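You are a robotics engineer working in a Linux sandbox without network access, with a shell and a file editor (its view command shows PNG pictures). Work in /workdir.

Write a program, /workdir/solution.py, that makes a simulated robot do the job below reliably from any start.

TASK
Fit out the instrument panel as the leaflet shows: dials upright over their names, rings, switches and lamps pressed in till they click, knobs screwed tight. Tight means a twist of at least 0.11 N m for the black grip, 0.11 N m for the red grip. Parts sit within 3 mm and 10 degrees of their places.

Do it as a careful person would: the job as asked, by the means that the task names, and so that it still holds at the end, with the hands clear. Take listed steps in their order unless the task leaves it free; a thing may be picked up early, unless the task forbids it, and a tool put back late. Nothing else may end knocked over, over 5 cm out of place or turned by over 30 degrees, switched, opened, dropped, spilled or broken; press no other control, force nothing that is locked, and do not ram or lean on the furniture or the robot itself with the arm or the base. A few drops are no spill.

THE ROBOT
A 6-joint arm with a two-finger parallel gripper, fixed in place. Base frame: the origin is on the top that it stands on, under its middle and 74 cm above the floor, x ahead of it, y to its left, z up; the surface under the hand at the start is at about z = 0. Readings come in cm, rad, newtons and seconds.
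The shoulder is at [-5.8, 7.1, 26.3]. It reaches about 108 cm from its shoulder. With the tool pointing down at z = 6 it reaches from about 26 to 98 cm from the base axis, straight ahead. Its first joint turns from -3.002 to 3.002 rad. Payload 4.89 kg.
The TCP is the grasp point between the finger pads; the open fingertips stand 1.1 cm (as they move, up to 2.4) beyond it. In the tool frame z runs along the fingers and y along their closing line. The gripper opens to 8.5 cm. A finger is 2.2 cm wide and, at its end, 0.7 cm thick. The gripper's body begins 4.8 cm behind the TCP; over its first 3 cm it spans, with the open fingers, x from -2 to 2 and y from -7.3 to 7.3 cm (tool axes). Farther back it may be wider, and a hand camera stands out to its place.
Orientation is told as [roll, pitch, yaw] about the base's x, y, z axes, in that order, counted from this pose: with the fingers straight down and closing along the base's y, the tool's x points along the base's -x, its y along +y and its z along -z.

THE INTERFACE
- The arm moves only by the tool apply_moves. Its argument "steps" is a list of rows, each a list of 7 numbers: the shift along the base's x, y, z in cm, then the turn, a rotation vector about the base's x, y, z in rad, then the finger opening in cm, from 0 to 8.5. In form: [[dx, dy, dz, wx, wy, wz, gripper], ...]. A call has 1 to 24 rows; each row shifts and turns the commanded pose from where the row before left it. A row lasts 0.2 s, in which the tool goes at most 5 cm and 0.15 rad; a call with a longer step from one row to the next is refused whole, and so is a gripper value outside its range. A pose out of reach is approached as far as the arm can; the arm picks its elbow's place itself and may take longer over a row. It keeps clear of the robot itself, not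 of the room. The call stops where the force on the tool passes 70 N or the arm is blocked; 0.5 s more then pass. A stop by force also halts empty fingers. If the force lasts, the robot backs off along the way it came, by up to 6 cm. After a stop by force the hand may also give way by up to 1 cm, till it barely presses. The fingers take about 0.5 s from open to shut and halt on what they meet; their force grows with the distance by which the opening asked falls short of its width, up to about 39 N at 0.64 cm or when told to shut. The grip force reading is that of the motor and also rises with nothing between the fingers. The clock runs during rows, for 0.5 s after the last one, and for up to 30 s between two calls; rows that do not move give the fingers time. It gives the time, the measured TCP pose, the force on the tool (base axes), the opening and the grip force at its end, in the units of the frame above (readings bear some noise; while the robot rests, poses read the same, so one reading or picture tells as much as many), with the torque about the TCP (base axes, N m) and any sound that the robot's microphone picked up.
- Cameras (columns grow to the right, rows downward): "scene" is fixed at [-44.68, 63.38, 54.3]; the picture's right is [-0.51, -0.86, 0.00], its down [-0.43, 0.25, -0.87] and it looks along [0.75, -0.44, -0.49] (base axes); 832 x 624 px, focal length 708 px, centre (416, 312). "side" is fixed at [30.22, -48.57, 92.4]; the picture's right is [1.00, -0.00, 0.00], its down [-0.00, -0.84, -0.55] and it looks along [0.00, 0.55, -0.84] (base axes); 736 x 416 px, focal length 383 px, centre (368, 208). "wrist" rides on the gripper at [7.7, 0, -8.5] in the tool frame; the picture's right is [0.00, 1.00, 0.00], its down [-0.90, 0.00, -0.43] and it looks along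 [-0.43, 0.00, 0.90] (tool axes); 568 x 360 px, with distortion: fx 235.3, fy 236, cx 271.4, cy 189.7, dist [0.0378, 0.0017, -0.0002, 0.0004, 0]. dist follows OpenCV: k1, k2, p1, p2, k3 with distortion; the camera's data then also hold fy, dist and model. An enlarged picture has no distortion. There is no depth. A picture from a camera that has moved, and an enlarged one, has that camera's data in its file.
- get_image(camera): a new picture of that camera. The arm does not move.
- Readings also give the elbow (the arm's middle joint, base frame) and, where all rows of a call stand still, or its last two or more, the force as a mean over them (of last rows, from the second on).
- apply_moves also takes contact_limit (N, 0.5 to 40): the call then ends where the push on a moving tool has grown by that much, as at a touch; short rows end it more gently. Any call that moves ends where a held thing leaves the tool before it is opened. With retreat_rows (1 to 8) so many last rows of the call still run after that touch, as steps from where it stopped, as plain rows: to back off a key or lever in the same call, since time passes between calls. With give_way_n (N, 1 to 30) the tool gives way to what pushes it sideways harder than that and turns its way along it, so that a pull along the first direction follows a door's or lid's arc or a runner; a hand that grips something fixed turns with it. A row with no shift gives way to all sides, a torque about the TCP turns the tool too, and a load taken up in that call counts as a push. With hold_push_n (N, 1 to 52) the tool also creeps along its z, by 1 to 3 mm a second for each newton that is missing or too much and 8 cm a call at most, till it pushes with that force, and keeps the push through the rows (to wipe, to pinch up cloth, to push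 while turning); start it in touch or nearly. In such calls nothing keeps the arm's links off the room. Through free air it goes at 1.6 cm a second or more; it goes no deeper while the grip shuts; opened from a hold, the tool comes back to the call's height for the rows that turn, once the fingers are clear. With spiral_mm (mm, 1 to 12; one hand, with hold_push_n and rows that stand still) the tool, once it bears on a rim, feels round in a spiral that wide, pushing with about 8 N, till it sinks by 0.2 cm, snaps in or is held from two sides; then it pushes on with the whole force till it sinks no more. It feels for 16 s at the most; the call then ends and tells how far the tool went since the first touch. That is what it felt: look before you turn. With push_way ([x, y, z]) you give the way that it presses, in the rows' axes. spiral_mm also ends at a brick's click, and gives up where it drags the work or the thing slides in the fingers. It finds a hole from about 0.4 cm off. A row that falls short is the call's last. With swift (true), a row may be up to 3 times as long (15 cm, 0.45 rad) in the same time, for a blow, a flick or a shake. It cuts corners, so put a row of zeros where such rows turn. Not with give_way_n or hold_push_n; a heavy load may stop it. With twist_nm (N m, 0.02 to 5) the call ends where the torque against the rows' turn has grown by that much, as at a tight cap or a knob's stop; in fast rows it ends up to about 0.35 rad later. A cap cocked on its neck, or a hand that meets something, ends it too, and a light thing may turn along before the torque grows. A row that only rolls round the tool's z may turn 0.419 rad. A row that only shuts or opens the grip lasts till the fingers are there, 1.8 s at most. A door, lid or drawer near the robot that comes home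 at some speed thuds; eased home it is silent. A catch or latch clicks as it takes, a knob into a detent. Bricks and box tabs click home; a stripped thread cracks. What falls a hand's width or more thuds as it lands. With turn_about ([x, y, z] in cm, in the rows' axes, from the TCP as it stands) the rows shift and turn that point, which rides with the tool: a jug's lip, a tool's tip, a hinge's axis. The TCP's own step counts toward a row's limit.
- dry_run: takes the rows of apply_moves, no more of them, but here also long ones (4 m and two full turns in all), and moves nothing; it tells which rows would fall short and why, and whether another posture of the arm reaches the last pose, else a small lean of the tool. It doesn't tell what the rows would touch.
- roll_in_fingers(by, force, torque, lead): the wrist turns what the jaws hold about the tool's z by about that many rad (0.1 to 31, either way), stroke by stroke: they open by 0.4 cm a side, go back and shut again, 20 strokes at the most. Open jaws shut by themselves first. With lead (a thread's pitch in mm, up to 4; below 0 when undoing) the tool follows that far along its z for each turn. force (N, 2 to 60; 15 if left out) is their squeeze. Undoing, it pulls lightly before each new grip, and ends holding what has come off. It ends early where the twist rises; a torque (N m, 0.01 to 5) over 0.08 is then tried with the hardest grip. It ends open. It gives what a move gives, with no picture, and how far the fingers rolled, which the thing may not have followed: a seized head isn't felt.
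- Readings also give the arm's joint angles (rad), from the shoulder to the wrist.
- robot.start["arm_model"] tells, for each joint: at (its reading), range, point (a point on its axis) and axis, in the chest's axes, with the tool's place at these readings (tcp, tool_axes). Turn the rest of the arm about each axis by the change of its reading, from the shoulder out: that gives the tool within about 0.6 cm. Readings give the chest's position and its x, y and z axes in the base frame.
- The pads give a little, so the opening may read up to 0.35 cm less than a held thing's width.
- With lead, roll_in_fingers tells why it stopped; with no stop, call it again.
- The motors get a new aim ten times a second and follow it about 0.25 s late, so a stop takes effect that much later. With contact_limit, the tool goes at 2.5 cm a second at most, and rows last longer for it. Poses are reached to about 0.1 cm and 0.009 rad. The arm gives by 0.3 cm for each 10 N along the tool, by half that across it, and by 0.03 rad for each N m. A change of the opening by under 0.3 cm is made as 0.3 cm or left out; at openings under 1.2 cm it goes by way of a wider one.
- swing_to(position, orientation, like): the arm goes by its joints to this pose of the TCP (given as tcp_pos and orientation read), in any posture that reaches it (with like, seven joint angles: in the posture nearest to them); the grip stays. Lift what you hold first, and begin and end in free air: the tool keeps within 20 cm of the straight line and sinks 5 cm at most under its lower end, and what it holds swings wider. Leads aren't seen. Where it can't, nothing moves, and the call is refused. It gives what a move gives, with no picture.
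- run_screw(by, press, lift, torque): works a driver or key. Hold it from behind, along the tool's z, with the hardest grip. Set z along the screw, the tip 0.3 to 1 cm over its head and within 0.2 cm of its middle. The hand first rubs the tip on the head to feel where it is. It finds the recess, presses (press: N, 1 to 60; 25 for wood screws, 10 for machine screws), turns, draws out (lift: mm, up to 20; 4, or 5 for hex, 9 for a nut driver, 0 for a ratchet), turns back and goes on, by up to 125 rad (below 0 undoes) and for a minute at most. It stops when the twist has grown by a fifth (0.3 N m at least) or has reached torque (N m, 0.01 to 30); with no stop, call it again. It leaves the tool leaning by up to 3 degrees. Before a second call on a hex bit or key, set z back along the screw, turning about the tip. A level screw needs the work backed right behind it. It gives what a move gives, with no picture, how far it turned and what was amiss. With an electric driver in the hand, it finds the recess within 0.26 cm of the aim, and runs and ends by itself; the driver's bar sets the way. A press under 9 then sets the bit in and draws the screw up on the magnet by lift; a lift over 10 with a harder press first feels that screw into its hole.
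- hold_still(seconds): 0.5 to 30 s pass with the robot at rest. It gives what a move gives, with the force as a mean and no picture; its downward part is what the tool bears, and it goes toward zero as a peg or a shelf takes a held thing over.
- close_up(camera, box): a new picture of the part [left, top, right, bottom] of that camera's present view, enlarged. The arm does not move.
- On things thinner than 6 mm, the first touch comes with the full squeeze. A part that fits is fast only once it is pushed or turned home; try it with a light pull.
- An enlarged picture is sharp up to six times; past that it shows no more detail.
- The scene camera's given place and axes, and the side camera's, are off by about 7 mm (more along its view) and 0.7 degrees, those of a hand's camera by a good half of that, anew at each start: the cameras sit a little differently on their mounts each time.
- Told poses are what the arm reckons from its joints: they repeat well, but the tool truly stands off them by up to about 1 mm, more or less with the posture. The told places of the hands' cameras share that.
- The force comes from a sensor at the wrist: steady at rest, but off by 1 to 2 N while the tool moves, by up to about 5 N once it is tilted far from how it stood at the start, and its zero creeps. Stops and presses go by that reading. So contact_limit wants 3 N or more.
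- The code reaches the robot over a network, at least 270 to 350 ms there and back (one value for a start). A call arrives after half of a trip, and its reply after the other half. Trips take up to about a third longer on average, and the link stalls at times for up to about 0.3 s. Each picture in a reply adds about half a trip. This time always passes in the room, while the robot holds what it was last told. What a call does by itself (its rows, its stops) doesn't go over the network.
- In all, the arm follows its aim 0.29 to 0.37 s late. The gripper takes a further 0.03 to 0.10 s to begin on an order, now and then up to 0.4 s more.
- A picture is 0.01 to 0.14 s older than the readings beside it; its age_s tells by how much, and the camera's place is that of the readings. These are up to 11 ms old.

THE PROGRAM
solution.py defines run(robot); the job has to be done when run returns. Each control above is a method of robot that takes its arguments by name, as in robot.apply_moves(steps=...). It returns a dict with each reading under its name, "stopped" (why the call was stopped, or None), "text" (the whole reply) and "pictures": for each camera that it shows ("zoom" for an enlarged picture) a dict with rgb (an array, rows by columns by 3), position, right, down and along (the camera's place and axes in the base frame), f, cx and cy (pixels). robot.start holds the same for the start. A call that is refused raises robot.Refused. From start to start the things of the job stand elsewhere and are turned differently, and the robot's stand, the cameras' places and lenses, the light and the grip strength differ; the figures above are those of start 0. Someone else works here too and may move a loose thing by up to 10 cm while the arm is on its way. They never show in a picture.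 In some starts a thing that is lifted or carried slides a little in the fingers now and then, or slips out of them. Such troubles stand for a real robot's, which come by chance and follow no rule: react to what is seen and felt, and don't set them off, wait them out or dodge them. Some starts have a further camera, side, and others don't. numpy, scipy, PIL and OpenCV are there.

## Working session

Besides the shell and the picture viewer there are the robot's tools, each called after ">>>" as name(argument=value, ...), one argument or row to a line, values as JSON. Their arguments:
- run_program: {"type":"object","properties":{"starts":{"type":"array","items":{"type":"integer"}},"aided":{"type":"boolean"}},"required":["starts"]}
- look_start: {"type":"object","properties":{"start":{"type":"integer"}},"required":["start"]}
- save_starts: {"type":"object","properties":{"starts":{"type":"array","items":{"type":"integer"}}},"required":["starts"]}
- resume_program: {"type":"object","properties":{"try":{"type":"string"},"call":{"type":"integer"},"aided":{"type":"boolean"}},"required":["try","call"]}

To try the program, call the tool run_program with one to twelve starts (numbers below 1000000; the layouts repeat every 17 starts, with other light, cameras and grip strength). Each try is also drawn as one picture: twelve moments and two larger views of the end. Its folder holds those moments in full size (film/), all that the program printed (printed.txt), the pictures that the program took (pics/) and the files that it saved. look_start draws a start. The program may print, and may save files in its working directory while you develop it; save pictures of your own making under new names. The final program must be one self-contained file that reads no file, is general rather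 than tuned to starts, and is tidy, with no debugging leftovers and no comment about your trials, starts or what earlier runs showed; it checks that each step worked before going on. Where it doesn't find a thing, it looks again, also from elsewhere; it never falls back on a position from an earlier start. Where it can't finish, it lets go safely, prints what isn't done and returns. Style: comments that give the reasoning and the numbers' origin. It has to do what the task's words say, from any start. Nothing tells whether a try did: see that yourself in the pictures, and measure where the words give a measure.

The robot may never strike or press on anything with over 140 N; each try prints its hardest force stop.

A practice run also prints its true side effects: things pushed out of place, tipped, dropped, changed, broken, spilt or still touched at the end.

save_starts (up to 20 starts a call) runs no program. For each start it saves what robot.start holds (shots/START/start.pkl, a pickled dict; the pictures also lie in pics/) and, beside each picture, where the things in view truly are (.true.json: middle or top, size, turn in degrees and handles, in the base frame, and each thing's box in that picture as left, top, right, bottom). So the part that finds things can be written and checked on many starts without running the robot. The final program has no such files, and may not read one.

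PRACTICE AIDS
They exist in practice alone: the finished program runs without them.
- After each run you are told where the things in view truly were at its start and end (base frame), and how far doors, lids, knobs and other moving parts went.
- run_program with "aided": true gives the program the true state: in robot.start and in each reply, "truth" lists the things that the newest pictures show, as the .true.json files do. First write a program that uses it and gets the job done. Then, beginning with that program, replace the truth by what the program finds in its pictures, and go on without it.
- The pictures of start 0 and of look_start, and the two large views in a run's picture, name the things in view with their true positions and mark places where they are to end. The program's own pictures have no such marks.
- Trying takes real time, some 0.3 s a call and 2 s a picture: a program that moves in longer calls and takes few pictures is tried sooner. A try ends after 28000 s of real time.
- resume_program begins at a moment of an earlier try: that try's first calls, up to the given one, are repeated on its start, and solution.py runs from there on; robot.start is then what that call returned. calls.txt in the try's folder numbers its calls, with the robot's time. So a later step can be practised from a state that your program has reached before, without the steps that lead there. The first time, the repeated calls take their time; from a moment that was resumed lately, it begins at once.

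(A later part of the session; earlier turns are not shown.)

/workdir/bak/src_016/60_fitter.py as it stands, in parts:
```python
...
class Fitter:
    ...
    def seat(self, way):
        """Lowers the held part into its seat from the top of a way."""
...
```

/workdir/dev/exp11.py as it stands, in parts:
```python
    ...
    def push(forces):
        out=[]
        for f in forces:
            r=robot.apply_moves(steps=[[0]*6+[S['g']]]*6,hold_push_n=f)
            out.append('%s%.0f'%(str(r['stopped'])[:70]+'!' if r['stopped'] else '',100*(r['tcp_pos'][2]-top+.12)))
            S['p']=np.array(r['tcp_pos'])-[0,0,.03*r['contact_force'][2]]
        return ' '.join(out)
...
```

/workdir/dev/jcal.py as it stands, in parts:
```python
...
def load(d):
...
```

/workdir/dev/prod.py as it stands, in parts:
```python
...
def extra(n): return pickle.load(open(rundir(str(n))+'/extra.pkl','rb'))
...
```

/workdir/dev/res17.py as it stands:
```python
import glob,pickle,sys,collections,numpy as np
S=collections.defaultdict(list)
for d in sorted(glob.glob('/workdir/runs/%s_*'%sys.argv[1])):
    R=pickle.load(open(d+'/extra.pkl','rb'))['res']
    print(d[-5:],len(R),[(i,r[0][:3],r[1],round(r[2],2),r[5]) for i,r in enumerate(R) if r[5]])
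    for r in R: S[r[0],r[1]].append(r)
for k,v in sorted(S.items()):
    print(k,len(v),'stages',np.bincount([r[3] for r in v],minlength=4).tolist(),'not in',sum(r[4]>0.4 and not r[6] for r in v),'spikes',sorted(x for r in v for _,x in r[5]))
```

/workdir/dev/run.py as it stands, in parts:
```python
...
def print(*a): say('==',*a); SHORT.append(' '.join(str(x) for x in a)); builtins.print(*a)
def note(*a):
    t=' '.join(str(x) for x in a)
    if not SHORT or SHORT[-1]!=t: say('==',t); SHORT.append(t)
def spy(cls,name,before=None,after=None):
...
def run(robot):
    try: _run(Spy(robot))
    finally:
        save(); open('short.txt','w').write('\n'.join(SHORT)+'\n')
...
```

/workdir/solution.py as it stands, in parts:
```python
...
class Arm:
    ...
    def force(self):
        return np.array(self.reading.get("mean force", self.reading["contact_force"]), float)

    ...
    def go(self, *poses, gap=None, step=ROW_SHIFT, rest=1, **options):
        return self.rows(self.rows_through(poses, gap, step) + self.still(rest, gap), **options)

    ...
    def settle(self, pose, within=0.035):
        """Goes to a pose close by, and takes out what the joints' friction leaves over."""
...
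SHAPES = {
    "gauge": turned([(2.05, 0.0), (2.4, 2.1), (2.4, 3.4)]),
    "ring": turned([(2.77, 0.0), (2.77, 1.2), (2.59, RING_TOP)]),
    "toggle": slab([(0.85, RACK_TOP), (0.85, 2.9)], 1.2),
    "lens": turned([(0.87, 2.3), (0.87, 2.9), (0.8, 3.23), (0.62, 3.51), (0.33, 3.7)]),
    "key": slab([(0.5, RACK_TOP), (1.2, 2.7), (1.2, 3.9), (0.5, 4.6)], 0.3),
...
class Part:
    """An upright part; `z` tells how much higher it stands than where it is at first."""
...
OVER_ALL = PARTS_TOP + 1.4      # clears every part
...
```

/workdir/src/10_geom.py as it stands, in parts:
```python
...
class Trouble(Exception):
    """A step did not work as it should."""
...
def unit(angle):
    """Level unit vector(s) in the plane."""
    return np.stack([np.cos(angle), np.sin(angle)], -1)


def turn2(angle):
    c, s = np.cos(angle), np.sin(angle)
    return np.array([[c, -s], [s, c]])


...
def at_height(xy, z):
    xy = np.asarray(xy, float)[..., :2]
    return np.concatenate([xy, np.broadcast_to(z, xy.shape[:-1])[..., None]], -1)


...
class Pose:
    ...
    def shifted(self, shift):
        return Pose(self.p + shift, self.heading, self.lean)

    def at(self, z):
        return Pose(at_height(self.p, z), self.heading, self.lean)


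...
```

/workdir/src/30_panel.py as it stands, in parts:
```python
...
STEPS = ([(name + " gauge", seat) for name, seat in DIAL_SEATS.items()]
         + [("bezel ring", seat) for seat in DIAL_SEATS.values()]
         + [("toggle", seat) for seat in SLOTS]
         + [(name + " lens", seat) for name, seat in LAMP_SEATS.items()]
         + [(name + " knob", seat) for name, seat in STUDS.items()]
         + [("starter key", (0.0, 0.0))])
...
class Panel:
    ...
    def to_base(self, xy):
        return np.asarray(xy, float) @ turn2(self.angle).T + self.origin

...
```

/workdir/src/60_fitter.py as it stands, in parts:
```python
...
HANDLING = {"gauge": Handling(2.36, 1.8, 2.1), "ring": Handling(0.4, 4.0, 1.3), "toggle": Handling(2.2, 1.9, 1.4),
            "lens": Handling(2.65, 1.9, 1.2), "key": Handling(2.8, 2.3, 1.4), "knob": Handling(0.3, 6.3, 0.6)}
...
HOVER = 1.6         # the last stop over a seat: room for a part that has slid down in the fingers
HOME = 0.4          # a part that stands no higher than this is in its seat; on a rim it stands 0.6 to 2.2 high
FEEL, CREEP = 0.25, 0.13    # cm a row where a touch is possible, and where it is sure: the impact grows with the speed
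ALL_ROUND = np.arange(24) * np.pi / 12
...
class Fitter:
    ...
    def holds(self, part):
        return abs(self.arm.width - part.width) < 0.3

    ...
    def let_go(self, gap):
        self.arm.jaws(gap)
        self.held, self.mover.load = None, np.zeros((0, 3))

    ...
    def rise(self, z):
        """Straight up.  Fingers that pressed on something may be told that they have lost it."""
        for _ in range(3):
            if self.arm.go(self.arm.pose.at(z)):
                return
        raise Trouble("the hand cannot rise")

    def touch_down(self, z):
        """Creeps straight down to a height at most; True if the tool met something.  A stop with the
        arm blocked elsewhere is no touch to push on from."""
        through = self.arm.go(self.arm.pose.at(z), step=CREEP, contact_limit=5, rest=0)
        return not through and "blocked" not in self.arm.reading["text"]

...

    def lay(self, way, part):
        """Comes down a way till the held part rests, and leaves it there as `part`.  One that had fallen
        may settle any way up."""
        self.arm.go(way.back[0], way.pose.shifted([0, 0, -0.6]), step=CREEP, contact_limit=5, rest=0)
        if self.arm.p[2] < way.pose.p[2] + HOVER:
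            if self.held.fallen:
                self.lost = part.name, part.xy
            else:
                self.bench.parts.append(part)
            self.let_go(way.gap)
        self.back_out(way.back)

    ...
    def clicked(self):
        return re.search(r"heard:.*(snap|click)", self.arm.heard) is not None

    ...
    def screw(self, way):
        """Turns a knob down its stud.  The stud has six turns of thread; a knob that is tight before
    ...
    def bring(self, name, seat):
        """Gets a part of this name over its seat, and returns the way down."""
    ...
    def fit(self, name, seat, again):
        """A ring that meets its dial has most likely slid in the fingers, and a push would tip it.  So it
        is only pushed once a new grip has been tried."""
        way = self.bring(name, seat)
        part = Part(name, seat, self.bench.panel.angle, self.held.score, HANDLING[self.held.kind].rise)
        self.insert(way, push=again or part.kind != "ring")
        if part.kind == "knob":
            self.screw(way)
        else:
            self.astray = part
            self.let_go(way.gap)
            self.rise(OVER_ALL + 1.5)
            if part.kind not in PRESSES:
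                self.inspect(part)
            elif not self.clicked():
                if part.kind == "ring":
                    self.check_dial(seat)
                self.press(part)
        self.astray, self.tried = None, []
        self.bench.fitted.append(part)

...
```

```bash
cd /workdir && rm -rf bak/src_052 && cp -r src bak/src_052 && cp solution.py bak/solution_052clean.py && sed -n 268,312p src/60_fitter.py && cat dev/run.py && d=$(ls -d runs/052_* | head -1) && ls $d && grep -n "contact_limit': 12" -A3 $d/trace.txt | head -30
```

```text
        """Grips a part at a pose close to the way's, and lifts it.  False if it isn't there."""
        arm, how = self.arm, HANDLING[part.kind]
        path = [Pose(step.p + pose.p - way.pose.p, pose.heading, pose.lean) for step in way.back]
        arm.go(path[1], gap=way.gap, rest=2)
        # Down to the height of the tallest loose part at speed, then feeling for anything in the way.
        if pose.lean or part.z or part.fallen:
            down = arm.go(path[0], pose, step=FEEL, contact_limit=7)
        else:
            down = arm.go(pose.at(pose.p[2] + 5.1 - how.tips), rest=0) and arm.go(pose, step=FEEL, contact_limit=7)
        if down:
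            arm.settle(pose)
            # The full force; shut any further, empty fingers would reach lower.  A part that leans on
            # something cannot give way to a fast finger.
            arm.jaws(max(part.width - 1.0, 0.0), gently=part.fallen or part.z > 0)
        if not down or not self.holds(part):
            arm.jaws(way.gap)
            self.back_out(path)
            return False
        self.bench.forget(part)
        self.held, self.astray, self.lost = part, None, None
        # A part in a rack or seat pulls the hand to its middle, and is drawn out from there so as not to rub.
        pull = (arm.p - pose.p) @ pose.R[:, 1] * pose.R[:, 1]
        self.taken = way._replace(pose=Pose(arm.p - pull, pose.heading, pose.lean), back=path)
        self.mover.load = (part.body - pose.p) @ pose.R
        drawn = pose.shifted(pull + [0, 0, min(2.0, path[0].p[2] - pose.p[2])])
        arm.go(pose.shifted(pull), drawn, step=0.6, rest=0)
        self.back_out([step.shifted(pull) for step in path])
        if not self.holds(part):
            raise Trouble("it was lost in lifting")
        return True

    def let_go(self, gap):
        self.arm.jaws(gap)
        self.held, self.mover.load = None, np.zeros((0, 3))

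    # --- Putting down --------------------------------------------------------------------------

    def rise(self, z):
        """Straight up.  Fingers that pressed on something may be told that they have lost it."""
        for _ in range(3):
            if self.arm.go(self.arm.pose.at(z)):
                return
        raise Trouble("the hand cannot rise")

    def touch_down(self, z):


import builtins
SHORT=[]
def print(*a): say('==',*a); SHORT.append(' '.join(str(x) for x in a)); builtins.print(*a)
def note(*a):
    t=' '.join(str(x) for x in a)
    if not SHORT or SHORT[-1]!=t: say('==',t); SHORT.append(t)
def spy(cls,name,before=None,after=None):
    f=getattr(cls,name)
    def g(self,*a,**k):
        if before: before(self,*a,**k)
        try: r=f(self,*a,**k)
        except Trouble as e:
            note('  !!',name,e); raise
        if after: after(self,r,*a,**k)
        return r
    setattr(cls,name,g)
def _panel(s,r):
    EXTRA['panel']=(s.panel.origin,s.panel.angle); EXTRA['white']=s.white; note('panel',s.panel.origin.round(2),'%.2f'%np.degrees(s.panel.angle),s.arm.errors[:3].round(2),(s.arm.errors[3:]*1000).round(1))
spy(Bench,'find_panel',after=_panel)
spy(Bench,'search',after=lambda s,r,n,near=None: (len(n)>1 or not r) and note('  search',len(n),r,len(s.parts)))
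spy(Fitter,'fit',before=lambda s,n,seat,again: note(n,s.arm.reading['time_s'],s.arm.posture,'#%d'%CALLS[0]))
spy(Bench,'forget_around',before=lambda s,xy: note('  !! no way',xy.round(1)))
spy(Fitter,'close_look',after=lambda s,r,p: note('  seen' if not p.z else '  check',r.name,(r.xy-p.xy).round(2),'%.1f'%np.degrees(wrap(r.angle-p.angle)),'%.2f'%r.score))
spy(Fitter,'grip',after=lambda s,r,part,pose,way: (not r or pose.lean or way.posture<0) and note('  grip',r,'lean',pose.lean,'posture',way.posture,'gap',s.arm.width))
spy(Fitter,'put_back',before=lambda s: note('  put back'))
spy(Fitter,'insert',after=lambda s,r,way,push=True: note('  in %.2f'%(s.arm.p[2]-way.pose.p[2]),(s.arm.p-way.pose.p)[:2].round(2),'spiral'*('in row 3' in s.arm.heard and 'two sides' in s.arm.heard),'click'*s.clicked()))
spy(Fitter,'check_dial')
spy(Fitter,'caught',after=lambda s,r: note('  caught',r))
spy(Fitter,'put_away',before=lambda s: note('  put away',s.arm.width))
spy(Fitter,'press',after=lambda s,r,p: note('  pressed',PUSH[0]))
spy(Fitter,'roll',after=lambda s,r,by,t=0: note('  rolled',r,'%.2f'%s.arm.p[2]))
spy(Mover,'swing',after=lambda s,r: note('  swing',r,'loaded'*len(s.load[:1])))
PUSH=[0]
def _rows(s,rows,**k):
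    if 'hold_push_n' in k: PUSH[0]=k['hold_push_n']
    if 'push_way' in k: note('  %s from z %.2f'%('spiral' if 'spiral_mm' in k else 'shove',s.p[2]))
spy(Arm,'rows',before=_rows)
def _end(s,r): s.arm.look(at_height(s.bench.panel.to_base(PANEL_OUTLINE),PANEL_TOP))
spy(Fitter,'withdraw',after=_end)
_run=run
def run(robot):
    try: _run(Spy(robot))
    finally:
        save(); open('short.txt','w').write('\n'.join(SHORT)+'\n')
_fb=FallenFit.best
def _best(s,places):
    p=_fb(s,places); ids=[next(i for i,l in enumerate(LOG) if l['pic']['rgb'] is v.rgb) for v in s.views]; name=s.name
    T=[t for i in ids for t in (LOG[i]['truth'] or []) if t['name']==name and np.linalg.norm(np.array(t['centre'])-p.middle)<3]
    note('  fallen',name,ids[0],len(ids),len(places),p.middle.round(1),'tilt %.0f score %.2f'%(np.degrees(p.tilt),p.score),'true',T and (T[0]['centre'],T[0]['tilt']))
    EXTRA.setdefault('fits',[]).append(dict(name=name,ids=ids,places=[q for q,_ in places],solids=[(x.normals,x.offsets) for x in s.solids],known=[(name,m[:2],0,m[2]-MIDDLES[s.kind][2]) for m in s.taken],middle=p.middle,R=p.R,score=p.score))
    return p
FallenFit.best=_best
spy(Fitter,'recover')
calls.txt
extra.pkl
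film
film.png
log.pkl
pics
printed.txt
short.txt
solution.py
trace.txt
73:#84 apply g/trial t 173.6 p [33.64, 23.63, 6.2] o [-0.002, -0.01, 1.091] F [0.8, 4.7, 1.1] T [-0.02, -0.02, 0.03] gap 4.75 29.9 {'contact_limit': 12}
74-    >> stopped in row 19: the force on the tool changed by as much as was asked
75-==   T ('gauge', 1, 0.29989392080434235, 1, 0.040000000000000036, [], False)
76-#85 apply g/trial t 174.7 p [33.64, 23.64, 6.21] o [0.004, -0.005, 1.091] F [2.9, 3.9, 0.6] T [-0.03, -0.06, 0.03] gap 4.75 29.9 
--
112:#107 apply g/trial t 239.1 p [33.76, 23.65, 6.16] o [0.0, 0.0, 1.086] F [-0.4, 1.1, 0.2] T [-0.13, -0.07, 0.01] gap 4.75 29.7 {'contact_limit': 12}
113-    >> stopped in row 19: the force on the tool changed by as much as was asked
114-==   T ('gauge', 1, 0.264703706583331, 1, 0.0, [], False)
115-#108 apply g/trial t 240.2 p [33.76, 23.65, 6.16] o [0.0, 0.002, 1.086] F [-0.8, 1.0, 0.7] T [-0.13, -0.13, 0.02] gap 4.75 29.9 
--
152:#130 apply g/trial t 290.4 p [33.68, 23.79, 6.19] o [-0.002, 0.002, 1.086] F [0.3, -0.3, 0.4] T [0.0, -0.03, 0.01] gap 4.75 30.1 {'contact_limit': 12}
153-    >> stopped in row 19: the force on the tool changed by as much as was asked
154-==   T ('gauge', 1, 0.15548195172332904, 1, 0.03000000000000025, [], False)
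155-#131 apply g/trial t 291.5 p [33.67, 23.8, 6.2] o [-0.005, 0.005, 1.084] F [1.4, -3.9, 1.5] T [-0.13, -0.11, 0.01] gap 4.75 29.9 
--
218:#181 apply g/trial t 387.3 p [39.36, 18.22, 8.4] o [0.0, 0.0, 1.295] F [-0.2, 0.6, 1.0] T [-0.05, -0.08, 0.02] gap 4.79 29.9 {'contact_limit': 12}
219-    >> stopped in row 6: the force on the tool changed by as much as was asked
220-==   spiral from z 8.40
221-#182 apply g/trial t 396.0 p [39.51, 17.87, 6.19] o [0.002, 0.018, 1.295] F [-0.27, 0.14, 2.7] T [-0.02, -0.09, 0.03] gap 4.79 29.4 {'hold_push_n': 5, 'push_way': [0, 0, -1], 'spiral_mm': 5}
--
243:#194 apply g/trial t 421.0 p [39.67, 18.13, 8.35] o [-0.003, 0.004, 1.293] F [-0.1, 0.4, 0.6] T [-0.06, -0.07, 0.03] gap 4.79 29.5 {'contact_limit': 12}
244-    >> stopped in row 5: the force on the tool changed by as much as was asked
245-==   spiral from z 8.35
246-#195 apply g/trial t 426.4 p [39.81, 17.94, 8.38] o [0.018, 0.0, 1.309] F [-0.8, -0.53, 4.94] T [-0.09, -0.07, 0.01] gap 4.79 29.6 {'hold_push_n': 5, 'push_way': [0, 0, -1], 'spiral_mm': 5}
--
249:#196 apply g/trial t 428.2 p [39.8, 17.95, 8.37] o [0.014, 0.002, 1.309] F [-0.2, 1.3, 0.9] T [-0.2, -0.04, 0.02] gap 4.79 29.9 {'contact_limit': 12}
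250-    >> stopped in row 5: the force on the tool changed by as much as was asked
251-==   T ('gauge', 1, 0.4301762210911005, 3, 2.1599999999999993, [], False)
252-#197 apply g/rise t 429.6 p [39.76, 17.96, 8.96] o [-0.007, 0.002, 1.309] F [0.0, 0.6, -0.3] T [-0.07, 0.0, 0.0] gap 4.79 29.8 
--
```

>>> run_program(
  starts=[12000],
)

```text
start 12000: the program ran to its end; ended at 1376 s after 625 calls; force stops 0; side effects: none; picture: runs/053_start12000/film.png
truly, at the start (base frame, cm): fuel gauge middle [23.7, 36.5, 1.7], turned -29.0 degrees; speed gauge middle [0.2, 20.2, 1.7], turned -108.0 degrees; horizon gauge middle [11.7, 33.3, 1.7], turned -13.0 degrees; altitude gauge middle [-6.1, 27.7, 1.7], turned -2.0 degrees; engine gauge middle [-0.2, 38.7, 1.7], turned -35.0 degrees; starter key middle [60.5, 1.0, 2.6], turned -45.0 degrees; bezel ring middle [33.8, -12.9, 0.8], turned -50.0 degrees; bezel ring middle [45.3, -16.1, 0.8], turned -53.0 degrees; bezel ring middle [56.3, -18.1, 0.8], turned -64.0 degrees; bezel ring middle [47.6, -1.1, 0.8], turned -52.0 degrees; bezel ring middle [53.6, -8.5, 0.8], turned -37.0 degrees; toggle middle [12.0, 49.5, 2.6], turned -45.0 degrees; toggle middle [15.2, 46.3, 2.6], turned -45.0 degrees; toggle middle [18.4, 43.1, 2.6], turned -45.0 degrees; red lens middle [63.6, -2.1, 2.4], turned -45.0 degrees; green lens middle [57.3, 4.2, 2.4], turned -45.0 degrees
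truly, at the end (base frame, cm): fuel gauge middle [21.3, 26.4, 3.5], turned -47.0 degrees; speed gauge middle [29.5, 26.3, 3.5], turned -45.0 degrees; horizon gauge middle [35.9, 21.6, 3.5], turned -41.0 degrees; altitude gauge middle [40.5, 15.3, 3.5], turned -44.0 degrees; engine gauge middle [40.5, 7.0, 3.5], turned -46.0 degrees; starter key middle [30.8, 16.6, 4.9], turned -45.0 degrees; bezel ring middle [40.6, 7.1, 4.8], turned -35.0 degrees; bezel ring middle [40.5, 15.3, 4.8], turned 22.0 degrees; bezel ring middle [35.9, 21.7, 4.8], turned 20.0 degrees; bezel ring middle [21.2, 26.4, 4.8], turned -37.0 degrees; bezel ring middle [29.5, 26.4, 4.8], turned 38.0 degrees; toggle middle [24.0, 16.3, 4.5], turned -45.0 degrees; toggle middle [30.4, 9.9, 4.5], turned -45.0 degrees; toggle middle [27.2, 13.1, 4.5], turned -45.0 degrees; red lens middle [27.6, 19.8, 4.3], turned -45.0 degrees; green lens middle [33.9, 13.4, 4.3], turned 0.0 degrees
The panel is fitted out.
```

```bash
cd /workdir && python3 - <<'E'
p='src/60_fitter.py'
s=open(p).read()
a=s.index('    def touch_down(self, z):'); b=s.index('    def lay(self, way, part):')
new='''    def touch_down(self, z, push=5):
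        """Creeps straight down to a height at most; True if the tool met something with that push.  A
        stop with the arm blocked elsewhere is no touch to push on from."""
        through = self.arm.go(self.arm.pose.at(z), step=CREEP, contact_limit=push, rest=0)
        return not through and "blocked" not in self.arm.reading["text"]

    def ease(self):
        """Gives way to a seat's sideways push (0.015 cm a newton), so that nothing jumps when the jaws open."""
        if np.linalg.norm(self.arm.force[:2]) > 4:
            self.arm.go(self.arm.pose.shifted(at_height(0.015 * self.arm.force[:2], 0.0)))

    def caught(self):
        """Whether the held part is held from both sides.  A move of 3 mm to either side meets with
        over 9 N in all in a seat, and with 4 N of friction at most on a rim."""
        arm = self.arm
        pose, pushes = arm.pose, []
        for side in (1, -1):
            arm.go(pose.shifted(0.3 * side * pose.R[:, 1]), step=CREEP, rest=2)
            pushes.append(-side * arm.force @ pose.R[:, 1])
        arm.go(pose)
        return sum(pushes) > 7

    def insert(self, way, insist=True):
        """Lowers the held part from the top of a way into a seat.  If it stops high, a firmer touch takes
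        it over a chamfer.  Else it has slid down in the fingers and is in all the same, or it is on the rim
        and is tried further round.  It is lifted between the tries, since a part that is dragged under
        load can catch with a hard jolt.  Without `insist` it has to go right in at once."""
        arm, how, home = self.arm, HANDLING[self.held.kind], way.pose.p[2]
        overlap = SHAPES[self.held.kind][:, 2].max() - how.tips     # it cannot have slid further than this
        hover = way.pose.at(home + how.entry + HOVER)
        arm.heard = ""
        for probe in PROBES if insist else PROBES[:1]:
            arm.settle(hover.shifted(at_height(turn2(hover.heading) @ probe, 0.0)))
            met = self.touch_down(home - 0.6)
            if insist and met and arm.p[2] > home + HOME and self.holds(self.held):
                met = self.touch_down(home - 0.6, 12)
            if self.clicked():      # a part that snaps home may leave the fingers with that
                return
            met, high = met and self.holds(self.held), arm.p[2] - home
            if met and (high < UNCLICKED or insist and (high < HOME or high < overlap + 0.25 and self.caught())):
                return self.ease()
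            self.rise(hover.p[2])
            if not met:
                break
        raise Trouble("it did not go into its seat")

'''
s=s[:a]+new+s[b:]
s=s.replace('''HOME = 0.4          # a part that stands no higher than this is in its seat; on a rim it stands 0.6 to 2.2 high
''','''UNCLICKED = 0.3     # a push fit stands up to 0.25 cm high till it clicks
HOME = 0.4          # a part that stands no higher than this is in its seat; on a rim it stands 0.6 to 2.2 high
# Where a part is tried, along the tool's x and y.  A chamfer draws it in from about 0.25 cm off.  The
# fingers centre it along y, so it is along x that it may be far out.
PROBES = ((0, 0), (0.35, 0), (-0.35, 0), (0.17, 0.3), (-0.17, -0.3), (-0.17, 0.3), (0.17, -0.3), (0.7, 0), (-0.7, 0))
''')
s=s.replace('self.insert(way, push=again or part.kind != "ring")','self.insert(way, insist=again or part.kind != "ring")')
open(p,'w').write(s)
r=open('dev/run.py').read()
r=r.replace("lambda s,r,way,push=True:","lambda s,r,way,insist=True:")
r=r.replace("spy(Fitter,'check_dial')","spy(Fitter,'check_dial')\nspy(Fitter,'touch_down',after=lambda s,r,z,push=5: push>5 and note('  firm',r,'%.2f'%(s.arm.p[2]-z-0.6),s.arm.p[:2].round(2)))")
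open('dev/run.py','w').write(r)
open('dev/exp18.py','w').write('''
# practice only: many off-centre insertions with the real insert
RES=[]; TD=[]
spy(Fitter,'touch_down',after=lambda s,r,z,push=5: TD.append((push,round(float(s.arm.p[2]-z-0.6),2))))
def trial(s,way,off):
    arm,how,home=s.arm,HANDLING[s.held.kind],way.pose.p[2]; del TD[:]
    try: s.insert(way._replace(pose=way.pose.shifted(at_height(turn2(way.pose.heading)@off,0.0)))); ok=True
    except Trouble: ok=False
    marks=[int(x) for x in re.findall(r'passed its limit at (\\d+)',arm.heard)]
    RES.append((s.held.kind,off.round(2).tolist(),ok,list(TD),round(float(arm.p[2]-home),2),marks,s.clicked(),(arm.p-way.pose.p)[:2].round(2).tolist())); note('  T',RES[-1])
    if s.clicked() or not s.holds(s.held): return False
    s.rise(home+how.entry+HOVER); return s.holds(s.held)
def work(s):
    rng=np.random.default_rng(int(abs(s.bench.panel.origin[0]*1000))); EXTRA['res']=RES
    for i,n in ((0,6),(1,4),(2,4),(5,3),(6,3),(10,4),(11,4),(13,4),(14,4),(15,4),(16,4),(17,4)):
        name,xy=STEPS[i]; seat=s.bench.panel.to_base(xy); s.tried=[]; s.astray=s.lost=None
        way=s.bring(name,seat); part=Part(name,seat,s.bench.panel.angle,1.0,HANDLING[s.held.kind].rise); ok=True
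        for k in range(n):
            ok=trial(s,way,rng.uniform(0.15,0.5)*unit(rng.uniform(0,7)))
            if not ok: break
        if ok:
            with suppress(Trouble): s.insert(way)
        if part.kind=='knob':
            with suppress(Trouble): s.screw(way)
        if s.held is not None: s.let_go(way.gap)
        s.rise(OVER_ALL+1.5); s.bench.fitted.append(part)
Fitter.work=work
''')
open('dev/res18.py','w').write('''import glob,pickle,sys,collections,numpy as np
S=collections.defaultdict(list)
for d in sorted(glob.glob('/workdir/runs/%s_*'%sys.argv[1])):
    R=pickle.load(open(d+'/extra.pkl','rb'))['res']
    print(d[-5:],len(R),[(i,r[0][:3],r[1],r[5]) for i,r in enumerate(R) if r[5]])
    for r in R: S[r[0]].append(r)
for k,v in sorted(S.items()):
    print(k,len(v),'probes',np.bincount([sum(p==5 for p,_ in r[3]) for r in v if r[2]],minlength=10)[1:].tolist(),'not in',[(r[1],len(r[3])) for r in v if not r[2]],'high but in',[(r[1],r[4]) for r in v if r[2] and r[4]>0.4],'spikes',sorted(x for r in v for x in r[5]))
''')
E
grep -n "STEPS" -A8 src/30_panel.py | head -30; grep -n "def turn2" -A3 src/10_geom.py; cat src/*.py dev/devlog.py dev/run.py dev/exp18.py > solution.py; python3 -m py_compile solution.py; python3 -c "print([(s,s%17) for s in range(12001,12020)])"
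```

```text
17:STEPS = ([(name + " gauge", seat) for name, seat in DIAL_SEATS.items()]
18-         + [("bezel ring", seat) for seat in DIAL_SEATS.values()]
19-         + [("toggle", seat) for seat in SLOTS]
20-         + [(name + " lens", seat) for name, seat in LAMP_SEATS.items()]
21-         + [(name + " knob", seat) for name, seat in STUDS.items()]
22-         + [("starter key", (0.0, 0.0))])
23-PANEL_OUTLINE = np.r_[[[18.0, -7.9]], unit(np.linspace(0, np.pi, 19)) * [18.0, 11.6], [[-18.0, -7.9]]]
24-
25-
29:def turn2(angle):
30-    c, s = np.cos(angle), np.sin(angle)
31-    return np.array([[c, -s], [s, c]])
32-
[(12001, 16), (12002, 0), (12003, 1), (12004, 2), (12005, 3), (12006, 4), (12007, 5), (12008, 6), (12009, 7), (12010, 8), (12011, 9), (12012, 10), (12013, 11), (12014, 12), (12015, 13), (12016, 14), (12017, 15), (12018, 16), (12019, 0)]
```

>>> run_program(
  starts=[12008,12010,12013,12016,12017,12007],
)

```text
start 12008: the program ran to its end; ended at 2808 s after 1364 calls; force stops 0; side effects: none; picture: runs/054_start12008/film.png
truly, at the start (base frame, cm): fuel gauge middle [43.3, 19.5, 1.7], turned -54.0 degrees; speed gauge middle [20.5, 19.5, 1.7], turned -141.0 degrees; horizon gauge middle [35.3, 26.7, 1.7], turned -88.0 degrees; altitude gauge middle [12.0, 36.1, 1.7], turned -64.0 degrees; engine gauge middle [24.7, 28.1, 1.7], turned -92.0 degrees; starter key middle [43.5, -32.0, 2.6], turned -90.0 degrees; bezel ring middle [16.8, -12.3, 0.8], turned -92.0 degrees; bezel ring middle [19.5, -22.3, 0.8], turned -56.0 degrees; bezel ring middle [12.6, -34.1, 0.8], turned -93.0 degrees; bezel ring middle [43.9, -17.3, 0.8], turned -99.0 degrees; bezel ring middle [35.1, -34.8, 0.8], turned -53.0 degrees; toggle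 middle [43.5, 36.5, 2.6], turned -90.0 degrees; toggle middle [43.5, 32.0, 2.6], turned -90.0 degrees; toggle middle [43.5, 27.5, 2.6], turned -90.0 degrees; red lens middle [43.5, -36.5, 2.4], turned -90.0 degrees; green lens middle [43.5, -27.5, 2.4], turned -90.0 degrees
truly, at the end (base frame, cm): fuel gauge middle [33.7, 13.7, 3.5], turned -121.0 degrees; speed gauge middle [39.5, 7.8, 3.5], turned -97.0 degrees; horizon gauge middle [40.7, 0.0, 3.5], turned -90.0 degrees; altitude gauge middle [12.0, 36.1, 1.7], turned -64.0 degrees; engine gauge middle [24.7, 28.1, 1.7], turned -92.0 degrees; starter key middle [43.5, -31.9, 2.6], turned -91.0 degrees; bezel ring middle [16.8, -12.3, 0.8], turned -92.0 degrees; bezel ring middle [19.5, -22.3, 0.8], turned -56.0 degrees; bezel ring middle [12.6, -34.1, 0.8], turned -93.0 degrees; bezel ring middle [39.5, 7.8, 4.9], turned -84.0 degrees; bezel ring middle [33.7, 13.7, 4.9], turned -38.0 degrees; toggle middle [28.5, 0.0, 4.6], turned -90.0 degrees; toggle middle [43.5, 32.0, 2.6], turned -90.0 degrees; toggle middle [28.5, 4.5, 4.5], turned -90.0 degrees; red lens middle [33.5, 4.5, 4.4], turned -90.0 degrees; green lens middle [33.5, -4.5, 4.4], turned -45.0 degrees
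Stopped at the fuel gauge: it was lost in lifting.
Not fitted: fuel gauge, speed gauge, horizon gauge, altitude gauge, engine gauge, bezel ring, bezel ring, bezel ring, bezel ring, bezel ring, toggle, toggle, toggle, red lens, green lens, black knob, red knob, starter key.

start 12010: the program ran to its end; ended at 3527 s after 1648 calls; force stops 0; side effects: none; picture: runs/054_start12010/film.png
truly, at the start (base frame, cm): fuel gauge middle [14.4, 34.5, 1.7], turned 2.0 degrees; speed gauge middle [4.2, 18.8, 1.7], turned -105.0 degrees; horizon gauge middle [9.0, 26.5, 1.7], turned -36.0 degrees; altitude gauge middle [-12.1, 33.2, 1.7], turned 26.0 degrees; engine gauge middle [1.3, 35.0, 1.7], turned -65.0 degrees; starter key middle [60.5, 1.1, 2.6], turned -45.0 degrees; bezel ring middle [40.2, -8.5, 0.8], turned -65.0 degrees; bezel ring middle [45.8, -15.7, 0.8], turned -10.0 degrees; bezel ring middle [55.6, -22.1, 0.8], turned -64.0 degrees; bezel ring middle [49.6, 6.5, 0.8], turned -62.0 degrees; bezel ring middle [54.6, -10.1, 0.8], turned -41.0 degrees; toggle middle [12.0, 49.5, 2.6], turned -45.0 degrees; toggle middle [15.2, 46.3, 2.6], turned -45.0 degrees; toggle middle [18.4, 43.1, 2.6], turned -45.0 degrees; red lens middle [63.6, -2.1, 2.4], turned -45.0 degrees; green lens middle [57.3, 4.2, 2.4], turned -45.0 degrees
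truly, at the end (base frame, cm): fuel gauge middle [21.2, 26.4, 3.5], turned -41.0 degrees; speed gauge middle [29.5, 26.4, 3.5], turned 16.0 degrees; horizon gauge middle [35.8, 21.7, 3.5], turned -45.0 degrees; altitude gauge middle [-12.1, 33.2, 1.7], turned 26.0 degrees; engine gauge middle [1.3, 35.0, 1.7], turned -65.0 degrees; starter key middle [30.7, 16.6, 4.9], turned -45.0 degrees; bezel ring middle [40.2, -8.5, 0.8], turned -65.0 degrees; bezel ring middle [45.8, -15.7, 0.8], turned -10.0 degrees; bezel ring middle [55.6, -22.1, 0.8], turned -64.0 degrees; bezel ring middle [28.9, 25.0, 5.6], turned -24.0 degrees; bezel ring middle [21.2, 26.4, 4.9], turned 8.0 degrees; toggle middle [24.0, 16.3, 4.5], turned -45.0 degrees; toggle middle [15.2, 46.3, 2.6], turned -45.0 degrees; toggle middle [27.2, 13.1, 4.5], turned -45.0 degrees; red lens middle [27.6, 19.8, 4.3], turned -45.0 degrees; green lens middle [33.9, 13.4, 4.3], turned -61.0 degrees
Not fitted: fuel gauge, speed gauge, horizon gauge, altitude gauge, engine gauge, bezel ring, bezel ring, bezel ring, bezel ring, bezel ring, toggle, toggle, toggle, red lens, green lens, black knob, red knob, starter key.

start 12013: the program ran to its end; ended at 3198 s after 1496 calls; force stops 0; side effects: none; picture: runs/054_start12013/film.png
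truly, at the start (base frame, cm): fuel gauge middle [34.7, 72.8, 1.7], turned -50.0 degrees; speed gauge middle [16.9, 64.7, 1.7], turned -116.0 degrees; horizon gauge middle [36.5, 80.2, 1.7], turned -93.0 degrees; altitude gauge middle [21.8, 95.1, 1.7], turned -29.0 degrees; engine gauge middle [18.7, 78.0, 1.7], turned -92.0 degrees; starter key middle [43.5, 18.0, 2.6], turned -90.0 degrees; bezel ring middle [15.7, 32.9, 0.8], turned -57.0 degrees; bezel ring middle [25.1, 21.5, 0.8], turned -60.0 degrees; bezel ring middle [35.3, 3.1, 0.8], turned -85.0 degrees; bezel ring middle [45.1, 33.6, 0.8], turned -117.0 degrees; bezel ring middle [37.6, 24.4, 0.8], turned -83.0 degrees; toggle middle [43.5, 86.5, 2.6], turned -90.0 degrees; toggle middle [43.5, 82.0, 2.6], turned -90.0 degrees; toggle middle [43.5, 77.5, 2.6], turned -90.0 degrees; red lens middle [43.5, 13.5, 2.4], turned -90.0 degrees; green lens middle [43.5, 22.5, 2.4], turned -90.0 degrees
truly, at the end (base frame, cm): fuel gauge middle [33.6, 63.7, 3.5], turned -87.0 degrees; speed gauge middle [39.4, 57.8, 3.5], turned -86.0 degrees; horizon gauge middle [40.8, 50.0, 3.5], turned -90.0 degrees; altitude gauge middle [21.8, 95.1, 1.7], turned -29.0 degrees; engine gauge middle [18.7, 78.0, 1.7], turned -92.0 degrees; starter key middle [33.5, 50.1, 4.9], turned -90.0 degrees; bezel ring middle [15.7, 32.9, 0.8], turned -57.0 degrees; bezel ring middle [25.1, 21.5, 0.8], turned -60.0 degrees; bezel ring middle [35.3, 3.1, 0.8], turned -85.0 degrees; bezel ring middle [33.7, 63.7, 4.9], turned -125.0 degrees; bezel ring middle [39.5, 57.8, 4.9], turned -63.0 degrees; toggle middle [43.5, 86.5, 2.6], turned -90.0 degrees; toggle middle [28.5, 50.0, 4.6], turned -90.0 degrees; toggle middle [28.5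, 54.5, 4.6], turned -91.0 degrees; red lens middle [33.5, 54.5, 4.4], turned -28.0 degrees; green lens middle [33.5, 45.5, 4.4], turned -31.0 degrees
Not fitted: fuel gauge, speed gauge, horizon gauge, altitude gauge, engine gauge, bezel ring, bezel ring, bezel ring, bezel ring, bezel ring, toggle, toggle, toggle, red lens, green lens, black knob, red knob, starter key.

start 12016: the program ran to its end; ended at 3213 s after 1512 calls; force stops 0; side effects: none; picture: runs/054_start12016/film.png
truly, at the start (base frame, cm): fuel gauge middle [36.1, 49.9, 1.7], turned -67.0 degrees; speed gauge middle [14.2, 52.0, 1.7], turned -120.0 degrees; horizon gauge middle [22.2, 54.3, 1.7], turned -106.0 degrees; altitude gauge middle [35.5, 64.8, 1.7], turned -50.0 degrees; engine gauge middle [26.6, 63.5, 1.7], turned -123.0 degrees; starter key middle [43.5, -2.0, 2.6], turned -90.0 degrees; bezel ring middle [22.7, 8.0, 0.8], turned -71.0 degrees; bezel ring middle [17.4, -5.6, 0.8], turned -81.0 degrees; bezel ring middle [33.3, -18.1, 0.8], turned -91.0 degrees; bezel ring middle [36.7, 5.3, 0.8], turned -87.0 degrees; bezel ring middle [27.4, -5.0, 0.8], turned -81.0 degrees; toggle middle [43.5, 66.5, 2.6], turned -90.0 degrees; toggle middle [43.5, 62.0, 2.6], turned -90.0 degrees; toggle middle [43.5, 57.5, 2.6], turned -90.0 degrees; red lens middle [43.5, -6.5, 2.4], turned -90.0 degrees; green lens middle [43.5, 2.5, 2.4], turned -90.0 degrees
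truly, at the end (base frame, cm): fuel gauge middle [33.7, 43.7, 3.5], turned -92.0 degrees; speed gauge middle [39.5, 37.8, 3.5], turned -66.0 degrees; horizon gauge middle [40.7, 30.0, 3.5], turned -91.0 degrees; altitude gauge middle [35.5, 64.8, 1.7], turned -50.0 degrees; engine gauge middle [26.6, 63.5, 1.7], turned -123.0 degrees; starter key middle [33.5, 30.1, 4.9], turned -90.0 degrees; bezel ring middle [22.7, 8.0, 0.8], turned -71.0 degrees; bezel ring middle [17.4, -5.6, 0.8], turned -81.0 degrees; bezel ring middle [44.6, 32.0, 5.1], turned 128.0 degrees; bezel ring middle [33.7, 43.7, 4.9], turned -63.0 degrees; bezel ring middle [27.4, -5.0, 0.8], turned -81.0 degrees; toggle middle [43.5, 66.5, 2.6], turned -90.0 degrees; toggle middle [28.5, 30.0, 4.6], turned -90.0 degrees; toggle middle [28.5, 34.5, 4.6], turned -90.0 degrees; red lens middle [33.5, 34.5, 4.4], turned 30.0 degrees; green lens middle [33.5, 25.5, 4.4], turned -75.0 degrees
Not fitted: fuel gauge, speed gauge, horizon gauge, altitude gauge, engine gauge, bezel ring, bezel ring, bezel ring, bezel ring, bezel ring, toggle, toggle, toggle, red lens, green lens, black knob, red knob, starter key.

start 12017: the program ran to its end; ended at 3230 s after 1478 calls; force stops 0; side effects: none; picture: runs/054_start12017/film.png
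truly, at the start (base frame, cm): fuel gauge middle [23.7, 36.5, 1.7], turned -29.0 degrees; speed gauge middle [0.2, 20.2, 1.7], turned -108.0 degrees; horizon gauge middle [11.7, 33.3, 1.7], turned -13.0 degrees; altitude gauge middle [-6.1, 27.7, 1.7], turned -2.0 degrees; engine gauge middle [-0.2, 38.7, 1.7], turned -35.0 degrees; starter key middle [60.5, 1.1, 2.6], turned -45.0 degrees; bezel ring middle [33.8, -12.9, 0.8], turned -50.0 degrees; bezel ring middle [45.3, -16.1, 0.8], turned -53.0 degrees; bezel ring middle [56.3, -18.1, 0.8], turned -64.0 degrees; bezel ring middle [47.6, -1.1, 0.8], turned -52.0 degrees; bezel ring middle [53.6, -8.5, 0.8], turned -37.0 degrees; toggle middle [12.0, 49.5, 2.6], turned -45.0 degrees; toggle middle [15.2, 46.3, 2.6], turned -45.0 degrees; toggle middle [18.4, 43.1, 2.6], turned -45.0 degrees; red lens middle [63.6, -2.1, 2.4], turned -45.0 degrees; green lens middle [57.3, 4.2, 2.4], turned -45.0 degrees
truly, at the end (base frame, cm): fuel gauge middle [21.2, 26.5, 3.5], turned -43.0 degrees; speed gauge middle [29.4, 26.4, 3.5], turned -37.0 degrees; horizon gauge middle [35.9, 21.8, 3.5], turned -44.0 degrees; altitude gauge middle [-6.1, 27.7, 1.7], turned -2.0 degrees; engine gauge middle [-0.2, 38.7, 1.7], turned -35.0 degrees; starter key middle [30.8, 16.6, 4.9], turned -45.0 degrees; bezel ring middle [33.8, -12.9, 0.8], turned -50.0 degrees; bezel ring middle [45.3, -16.1, 0.8], turned -53.0 degrees; bezel ring middle [56.3, -18.1, 0.8], turned -64.0 degrees; bezel ring middle [29.5, 26.4, 4.9], turned 70.0 degrees; bezel ring middle [21.2, 26.5, 4.9], turned 17.0 degrees; toggle middle [24.0, 16.3, 4.5], turned -45.0 degrees; toggle middle [15.2, 46.3, 2.6], turned -45.0 degrees; toggle middle [27.3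, 13.1, 4.6], turned -45.0 degrees; red lens middle [27.6, 19.8, 4.3], turned -45.0 degrees; green lens middle [33.9, 13.4, 4.3], turned -15.0 degrees
Not fitted: fuel gauge, speed gauge, horizon gauge, altitude gauge, engine gauge, bezel ring, bezel ring, bezel ring, bezel ring, bezel ring, toggle, toggle, toggle, red lens, green lens, black knob, red knob, starter key.

start 12007: the program ran to its end; ended at 2660 s after 1319 calls; force stops 0; side effects: none; picture: runs/054_start12007/film.png
truly, at the start (base frame, cm): fuel gauge middle [37.5, 30.8, 1.7], turned -77.0 degrees; speed gauge middle [15.8, 29.3, 1.7], turned -161.0 degrees; horizon gauge middle [36.9, 40.3, 1.7], turned -89.0 degrees; altitude gauge middle [21.4, 52.2, 1.7], turned -4.0 degrees; engine gauge middle [18.0, 38.5, 1.7], turned -121.0 degrees; starter key middle [43.5, -22.0, 2.6], turned -90.0 degrees; bezel ring middle [18.7, -14.2, 0.8], turned -107.0 degrees; bezel ring middle [24.8, -23.5, 0.8], turned -112.0 degrees; bezel ring middle [24.8, -35.7, 0.8], turned -122.0 degrees; bezel ring middle [33.2, -13.1, 0.8], turned -105.0 degrees; bezel ring middle [35.4, -26.2, 0.8], turned -104.0 degrees; toggle middle [43.5, 46.5, 2.6], turned -90.0 degrees; toggle middle [43.5, 42.0, 2.6], turned -90.0 degrees; toggle middle [43.5, 37.5, 2.6], turned -90.0 degrees; red lens middle [43.5, -26.5, 2.4], turned -90.0 degrees; green lens middle [43.5, -17.5, 2.4], turned -90.0 degrees
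truly, at the end (base frame, cm): fuel gauge middle [33.7, 23.7, 3.5], turned -97.0 degrees; speed gauge middle [39.5, 17.8, 3.5], turned -67.0 degrees; horizon gauge middle [40.7, 10.0, 3.5], turned -90.0 degrees; altitude gauge middle [21.4, 52.2, 1.7], turned -4.0 degrees; engine gauge middle [18.0, 38.5, 1.7], turned -121.0 degrees; starter key middle [33.4, 10.0, 4.9], turned -90.0 degrees; bezel ring middle [18.7, -14.2, 0.8], turned -107.0 degrees; bezel ring middle [24.8, -23.5, 0.8], turned -112.0 degrees; bezel ring middle [24.8, -35.7, 0.8], turned -122.0 degrees; bezel ring middle [29.7, 23.9, 5.4], turned -20.0 degrees; bezel ring middle [39.5, 17.8, 4.9], turned 36.0 degrees; toggle middle [28.5, 14.5, 4.6], turned -90.0 degrees; toggle middle [43.5, 42.0, 2.6], turned -90.0 degrees; toggle middle [28.5, 10.0, 4.6], turned -90.0 degrees; red lens middle [33.5, 14.5, 4.4], turned -9.0 degrees; green lens middle [33.5, 5.5, 4.4], turned -60.0 degrees
Not fitted: fuel gauge, speed gauge, horizon gauge, altitude gauge, engine gauge, bezel ring, bezel ring, bezel ring, bezel ring, bezel ring, toggle, toggle, toggle, red lens, green lens, black knob, red knob, starter key.
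```

```bash
cd /workdir && cat src/*.py > solution.py && python3 dev/res18.py 054; grep -h "T ('ring" runs/054_*/short.txt | cut -c1-220 | head -40
```

```text
12007 43 []
12008 40 []
12010 40 []
12013 48 []
12016 48 []
12017 40 []
gauge 84 probes [32, 12, 22, 7, 4, 2, 4, 0, 0] not in [([0.09, 0.46], 10)] high but in [([-0.16, -0.0], 0.44), ([0.01, -0.37], 0.41), ([0.28, -0.08], 0.51), ([0.04, 0.47], 0.41)] spikes []
key 20 probes [6, 0, 7, 2, 2, 1, 0, 0, 0] not in [([-0.35, 0.19], 18), ([0.1, 0.39], 18)] high but in [([0.26, -0.08], 1.47), ([0.15, -0.41], 1.46), ([-0.06, -0.17], 1.47), ([-0.13, -0.47], 1.45), ([0.35, -0.26], 1.44), ([-0.27, -0.13], 1.46), ([0.05, -0.23], 1.45), ([0.43, -0.22], 1.41)] spikes []
knob 42 probes [3, 3, 3, 3, 3, 4, 4, 0, 0] not in [([0.15, -0.02], 18), ([0.35, 0.29], 18), ([0.17, 0.45], 18), ([0.38, 0.08], 18), ([0.08, -0.22], 18), ([-0.17, 0.07], 18), ([0.03, -0.28], 18), ([0.18, 0.12], 18), ([-0.22, -0.08], 18), ([-0.36, -0.34], 18), ([-0.32, 0.21], 18), ([0.2, -0.35], 18), ([0.06, 0.41], 18), ([0.39, 0.31], 18), ([-0.08, 0.26], 18), ([-0.41, 0.24], 18), ([-0.19, -0.03], 18), ([-0.42, -0.15], 18), ([-0.25, -0.2], 18)] high but in [([-0.16, -0.38], 0.57), ([0.1, 0.17], 0.49), ([0.04, 0.15], 0.41), ([0.31, 0.23], 0.51), ([-0.47, -0.07], 0.84), ([-0.28, -0.35], 0.57)] spikes []
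lens 37 probes [9, 3, 8, 6, 4, 2, 2, 0, 0] not in [([-0.34, 0.24], 18), ([-0.04, -0.33], 18), ([-0.37, 0.33], 18)] high but in [([0.19, 0.1], 0.82)] spikes []
ring 34 probes [11, 8, 1, 4, 3, 1, 2, 0, 0] not in [([0.13, 0.21], 3), ([0.4, 0.23], 18), ([-0.25, 0.0], 18), ([-0.03, 0.2], 1)] high but in [([0.48, 0.05], 0.6), ([0.09, -0.2], 0.83), ([0.16, -0.32], 0.54), ([0.15, 0.1], 0.68), ([0.29, 0.15], 0.67), ([0.31, 0.27], 0.76), ([0.44, -0.01], 0.51), ([0.07, 0.24], 0.58)] spikes []
toggle 42 probes [9, 4, 14, 5, 3, 3, 3, 0, 0] not in [([-0.08, 0.48], 18)] high but in [([-0.02, -0.25], 0.45), ([-0.37, -0.19], 0.46)] spikes []
  T ('ring', [0.13, 0.21], False, [(5, 1.19), (12, 1.15), (5, 1.18)], 2.85, [], False, [-0.45, -0.26])
  T ('ring', [0.48, 0.05], True, [(5, 1.19), (12, 0.56)], 0.6, [], False, [-0.34, 0.05])
  T ('ring', [-0.12, 0.12], True, [(5, 1.67), (12, 1.11), (5, -0.18)], -0.18, [], False, [-0.24, 0.01])
  T ('ring', [0.01, 0.27], True, [(5, 1.03), (12, 1.0), (5, 0.6), (12, -0.15)], -0.12, [], False, [-0.29, -0.02])
  T ('ring', [0.19, -0.08], True, [(5, 1.21), (12, 1.2), (5, 1.2), (12, 1.2), (5, 0.25)], 0.25, [], False, [-0.06, -0.07])
  T ('ring', [0.01, 0.19], True, [(5, 1.22), (12, 0.92), (5, 0.87), (12, 0.87), (5, 0.87), (12, 0.85), (5, 0.89), (12, 0.87), (5, -0.01)], 0.0, [], False, [-0.09, -0.11])
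  T ('ring', [0.4, 0.23], False, [(5, 0.9), (12, 0.87), (5, 0.86), (12, 0.86), (5, 0.86), (12, 0.85), (5, 0.97), (12, 0.93), (5, 0.86), (12, 0.85), (5, 0.89), (12, 0.86), (5, 0.69), (12, 0.53), (5, 0.67), (12, 0.66), (5,
  T ('ring', [-0.11, 0.4], True, [(5, 1.18), (12, 1.18), (5, 1.21), (12, 1.19), (5, 1.17), (12, 1.16), (5, 1.17), (12, 1.17), (5, 1.09), (12, 0.88), (5, 1.09), (12, 1.06), (5, 0.01)], 0.01, [], False, [0.05, 0.04])
  T ('ring', [0.12, 0.13], True, [(5, 0.01)], 0.01, [], False, [0.04, 0.08])
  T ('ring', [-0.27, 0.03], True, [(5, 0.29)], 0.29, [], False, [-0.2, -0.05])
  T ('ring', [-0.23, 0.15], True, [(5, 1.09), (12, 1.09), (5, 0.33)], 0.33, [], False, [0.01, 0.17])
  T ('ring', [-0.18, 0.15], True, [(5, 1.11), (12, 1.09), (5, 0.97), (12, 0.05)], 0.05, [], False, [0.01, 0.08])
  T ('ring', [0.06, -0.21], True, [(5, 0.06)], 0.06, [], False, [0.1, 0.02])
  T ('ring', [-0.49, 0.11], True, [(5, 1.21), (12, 1.19), (5, 0.12)], 0.12, [], False, [-0.02, 0.01])
  T ('ring', [0.09, -0.2], True, [(5, 0.97), (12, 0.84), (5, 0.86), (12, 0.84), (5, 0.86), (12, 0.84), (5, 0.83), (12, 0.78), (5, 0.82), (12, 0.82), (5, 0.78), (12, 0.78), (5, 0.83), (12, 0.81)], 0.83, [], False, [0.53, 
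  T ('ring', [-0.25, 0.0], False, [(5, 0.78), (12, 0.78), (5, 0.76), (12, 0.75), (5, 0.77), (12, 0.77), (5, 0.78), (12, 0.75), (5, 0.8), (12, 0.77), (5, 0.75), (12, 0.75), (5, 0.8), (12, 0.77), (5, 0.78), (12, 0.75), (5,
  T ('ring', [-0.29, -0.37], True, [(5, 1.2), (12, 1.18), (5, 1.18), (12, 1.17), (5, 1.19), (12, 1.17), (5, 0.1)], 0.1, [], False, [-0.03, -0.02])
  T ('ring', [0.27, 0.1], True, [(5, 1.17), (12, 1.15), (5, 1.13), (12, 0.87), (5, 1.61), (12, 1.08), (5, 1.09), (12, 1.08), (5, 0.18)], 0.18, [], False, [0.04, -0.09])
  T ('ring', [0.16, -0.32], True, [(5, 1.12), (12, 1.02), (5, 1.09), (12, 1.04), (5, 1.09), (12, 1.04), (5, 1.08), (12, 0.57)], 0.54, [], False, [0.37, -0.02])
  T ('ring', [0.15, 0.1], True, [(5, 1.2), (12, 1.17), (5, 1.19), (12, 0.68)], 0.68, [], False, [0.43, 0.18])
  T ('ring', [0.29, 0.15], True, [(5, 0.66), (12, 0.65)], 0.67, [], False, [0.23, 0.26])
  T ('ring', [0.26, 0.14], True, [(5, 0.63), (12, 0.16)], 0.16, [], False, [0.14, 0.09])
  T ('ring', [-0.41, -0.18], True, [(5, 1.18), (12, 1.16), (5, 0.2)], 0.2, [], False, [0.03, -0.03])
  T ('ring', [0.17, -0.36], True, [(5, 1.24), (12, 1.16), (5, 1.18), (12, 1.18), (5, 1.18), (12, 1.17), (5, 1.19), (12, 1.09), (5, 1.27), (12, 1.14), (5, 0.08)], 0.08, [], False, [-0.0, -0.05])
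  T ('ring', [-0.24, -0.3], True, [(5, 1.14), (12, 1.12), (5, 1.16), (12, 1.12), (5, 1.16), (12, 1.14), (5, 0.08)], 0.08, [], False, [-0.03, -0.01])
  T ('ring', [0.01, 0.33], True, [(5, 1.16), (12, 1.15), (5, 1.17), (12, 1.19), (5, 1.14), (12, 1.13), (5, 0.85), (12, 0.82), (5, 1.08), (12, -0.15)], -0.15, [], False, [0.03, -0.05])
  T ('ring', [-0.13, -0.08], True, [(5, -0.09)], -0.09, [], False, [-0.01, -0.05])
  T ('ring', [-0.03, 0.2], False, [(5, -0.07)], 2.88, [], False, [-0.23, -0.04])
  T ('ring', [-0.17, -0.26], True, [(5, 1.22), (12, 1.17), (5, 1.18), (12, 1.16), (5, 1.19), (12, 1.11), (5, 0.17)], 0.17, [], False, [-0.06, -0.03])
  T ('ring', [0.31, 0.27], True, [(5, 1.27), (12, 1.16), (5, 1.14), (12, 0.75)], 0.76, [], False, [-0.53, 0.5])
  T ('ring', [0.44, -0.01], True, [(5, 0.63), (12, 0.49)], 0.51, [], False, [-0.2, 0.27])
  T ('ring', [0.19, 0.14], True, [(5, 0.32)], 0.32, [], False, [-0.09, 0.06])
  T ('ring', [0.24, 0.16], True, [(5, 0.42), (12, 0.15)], 0.16, [], False, [-0.1, 0.03])
  T ('ring', [0.07, 0.24], True, [(5, 0.8), (12, 0.62)], 0.58, [], False, [-0.03, 0.06])
```

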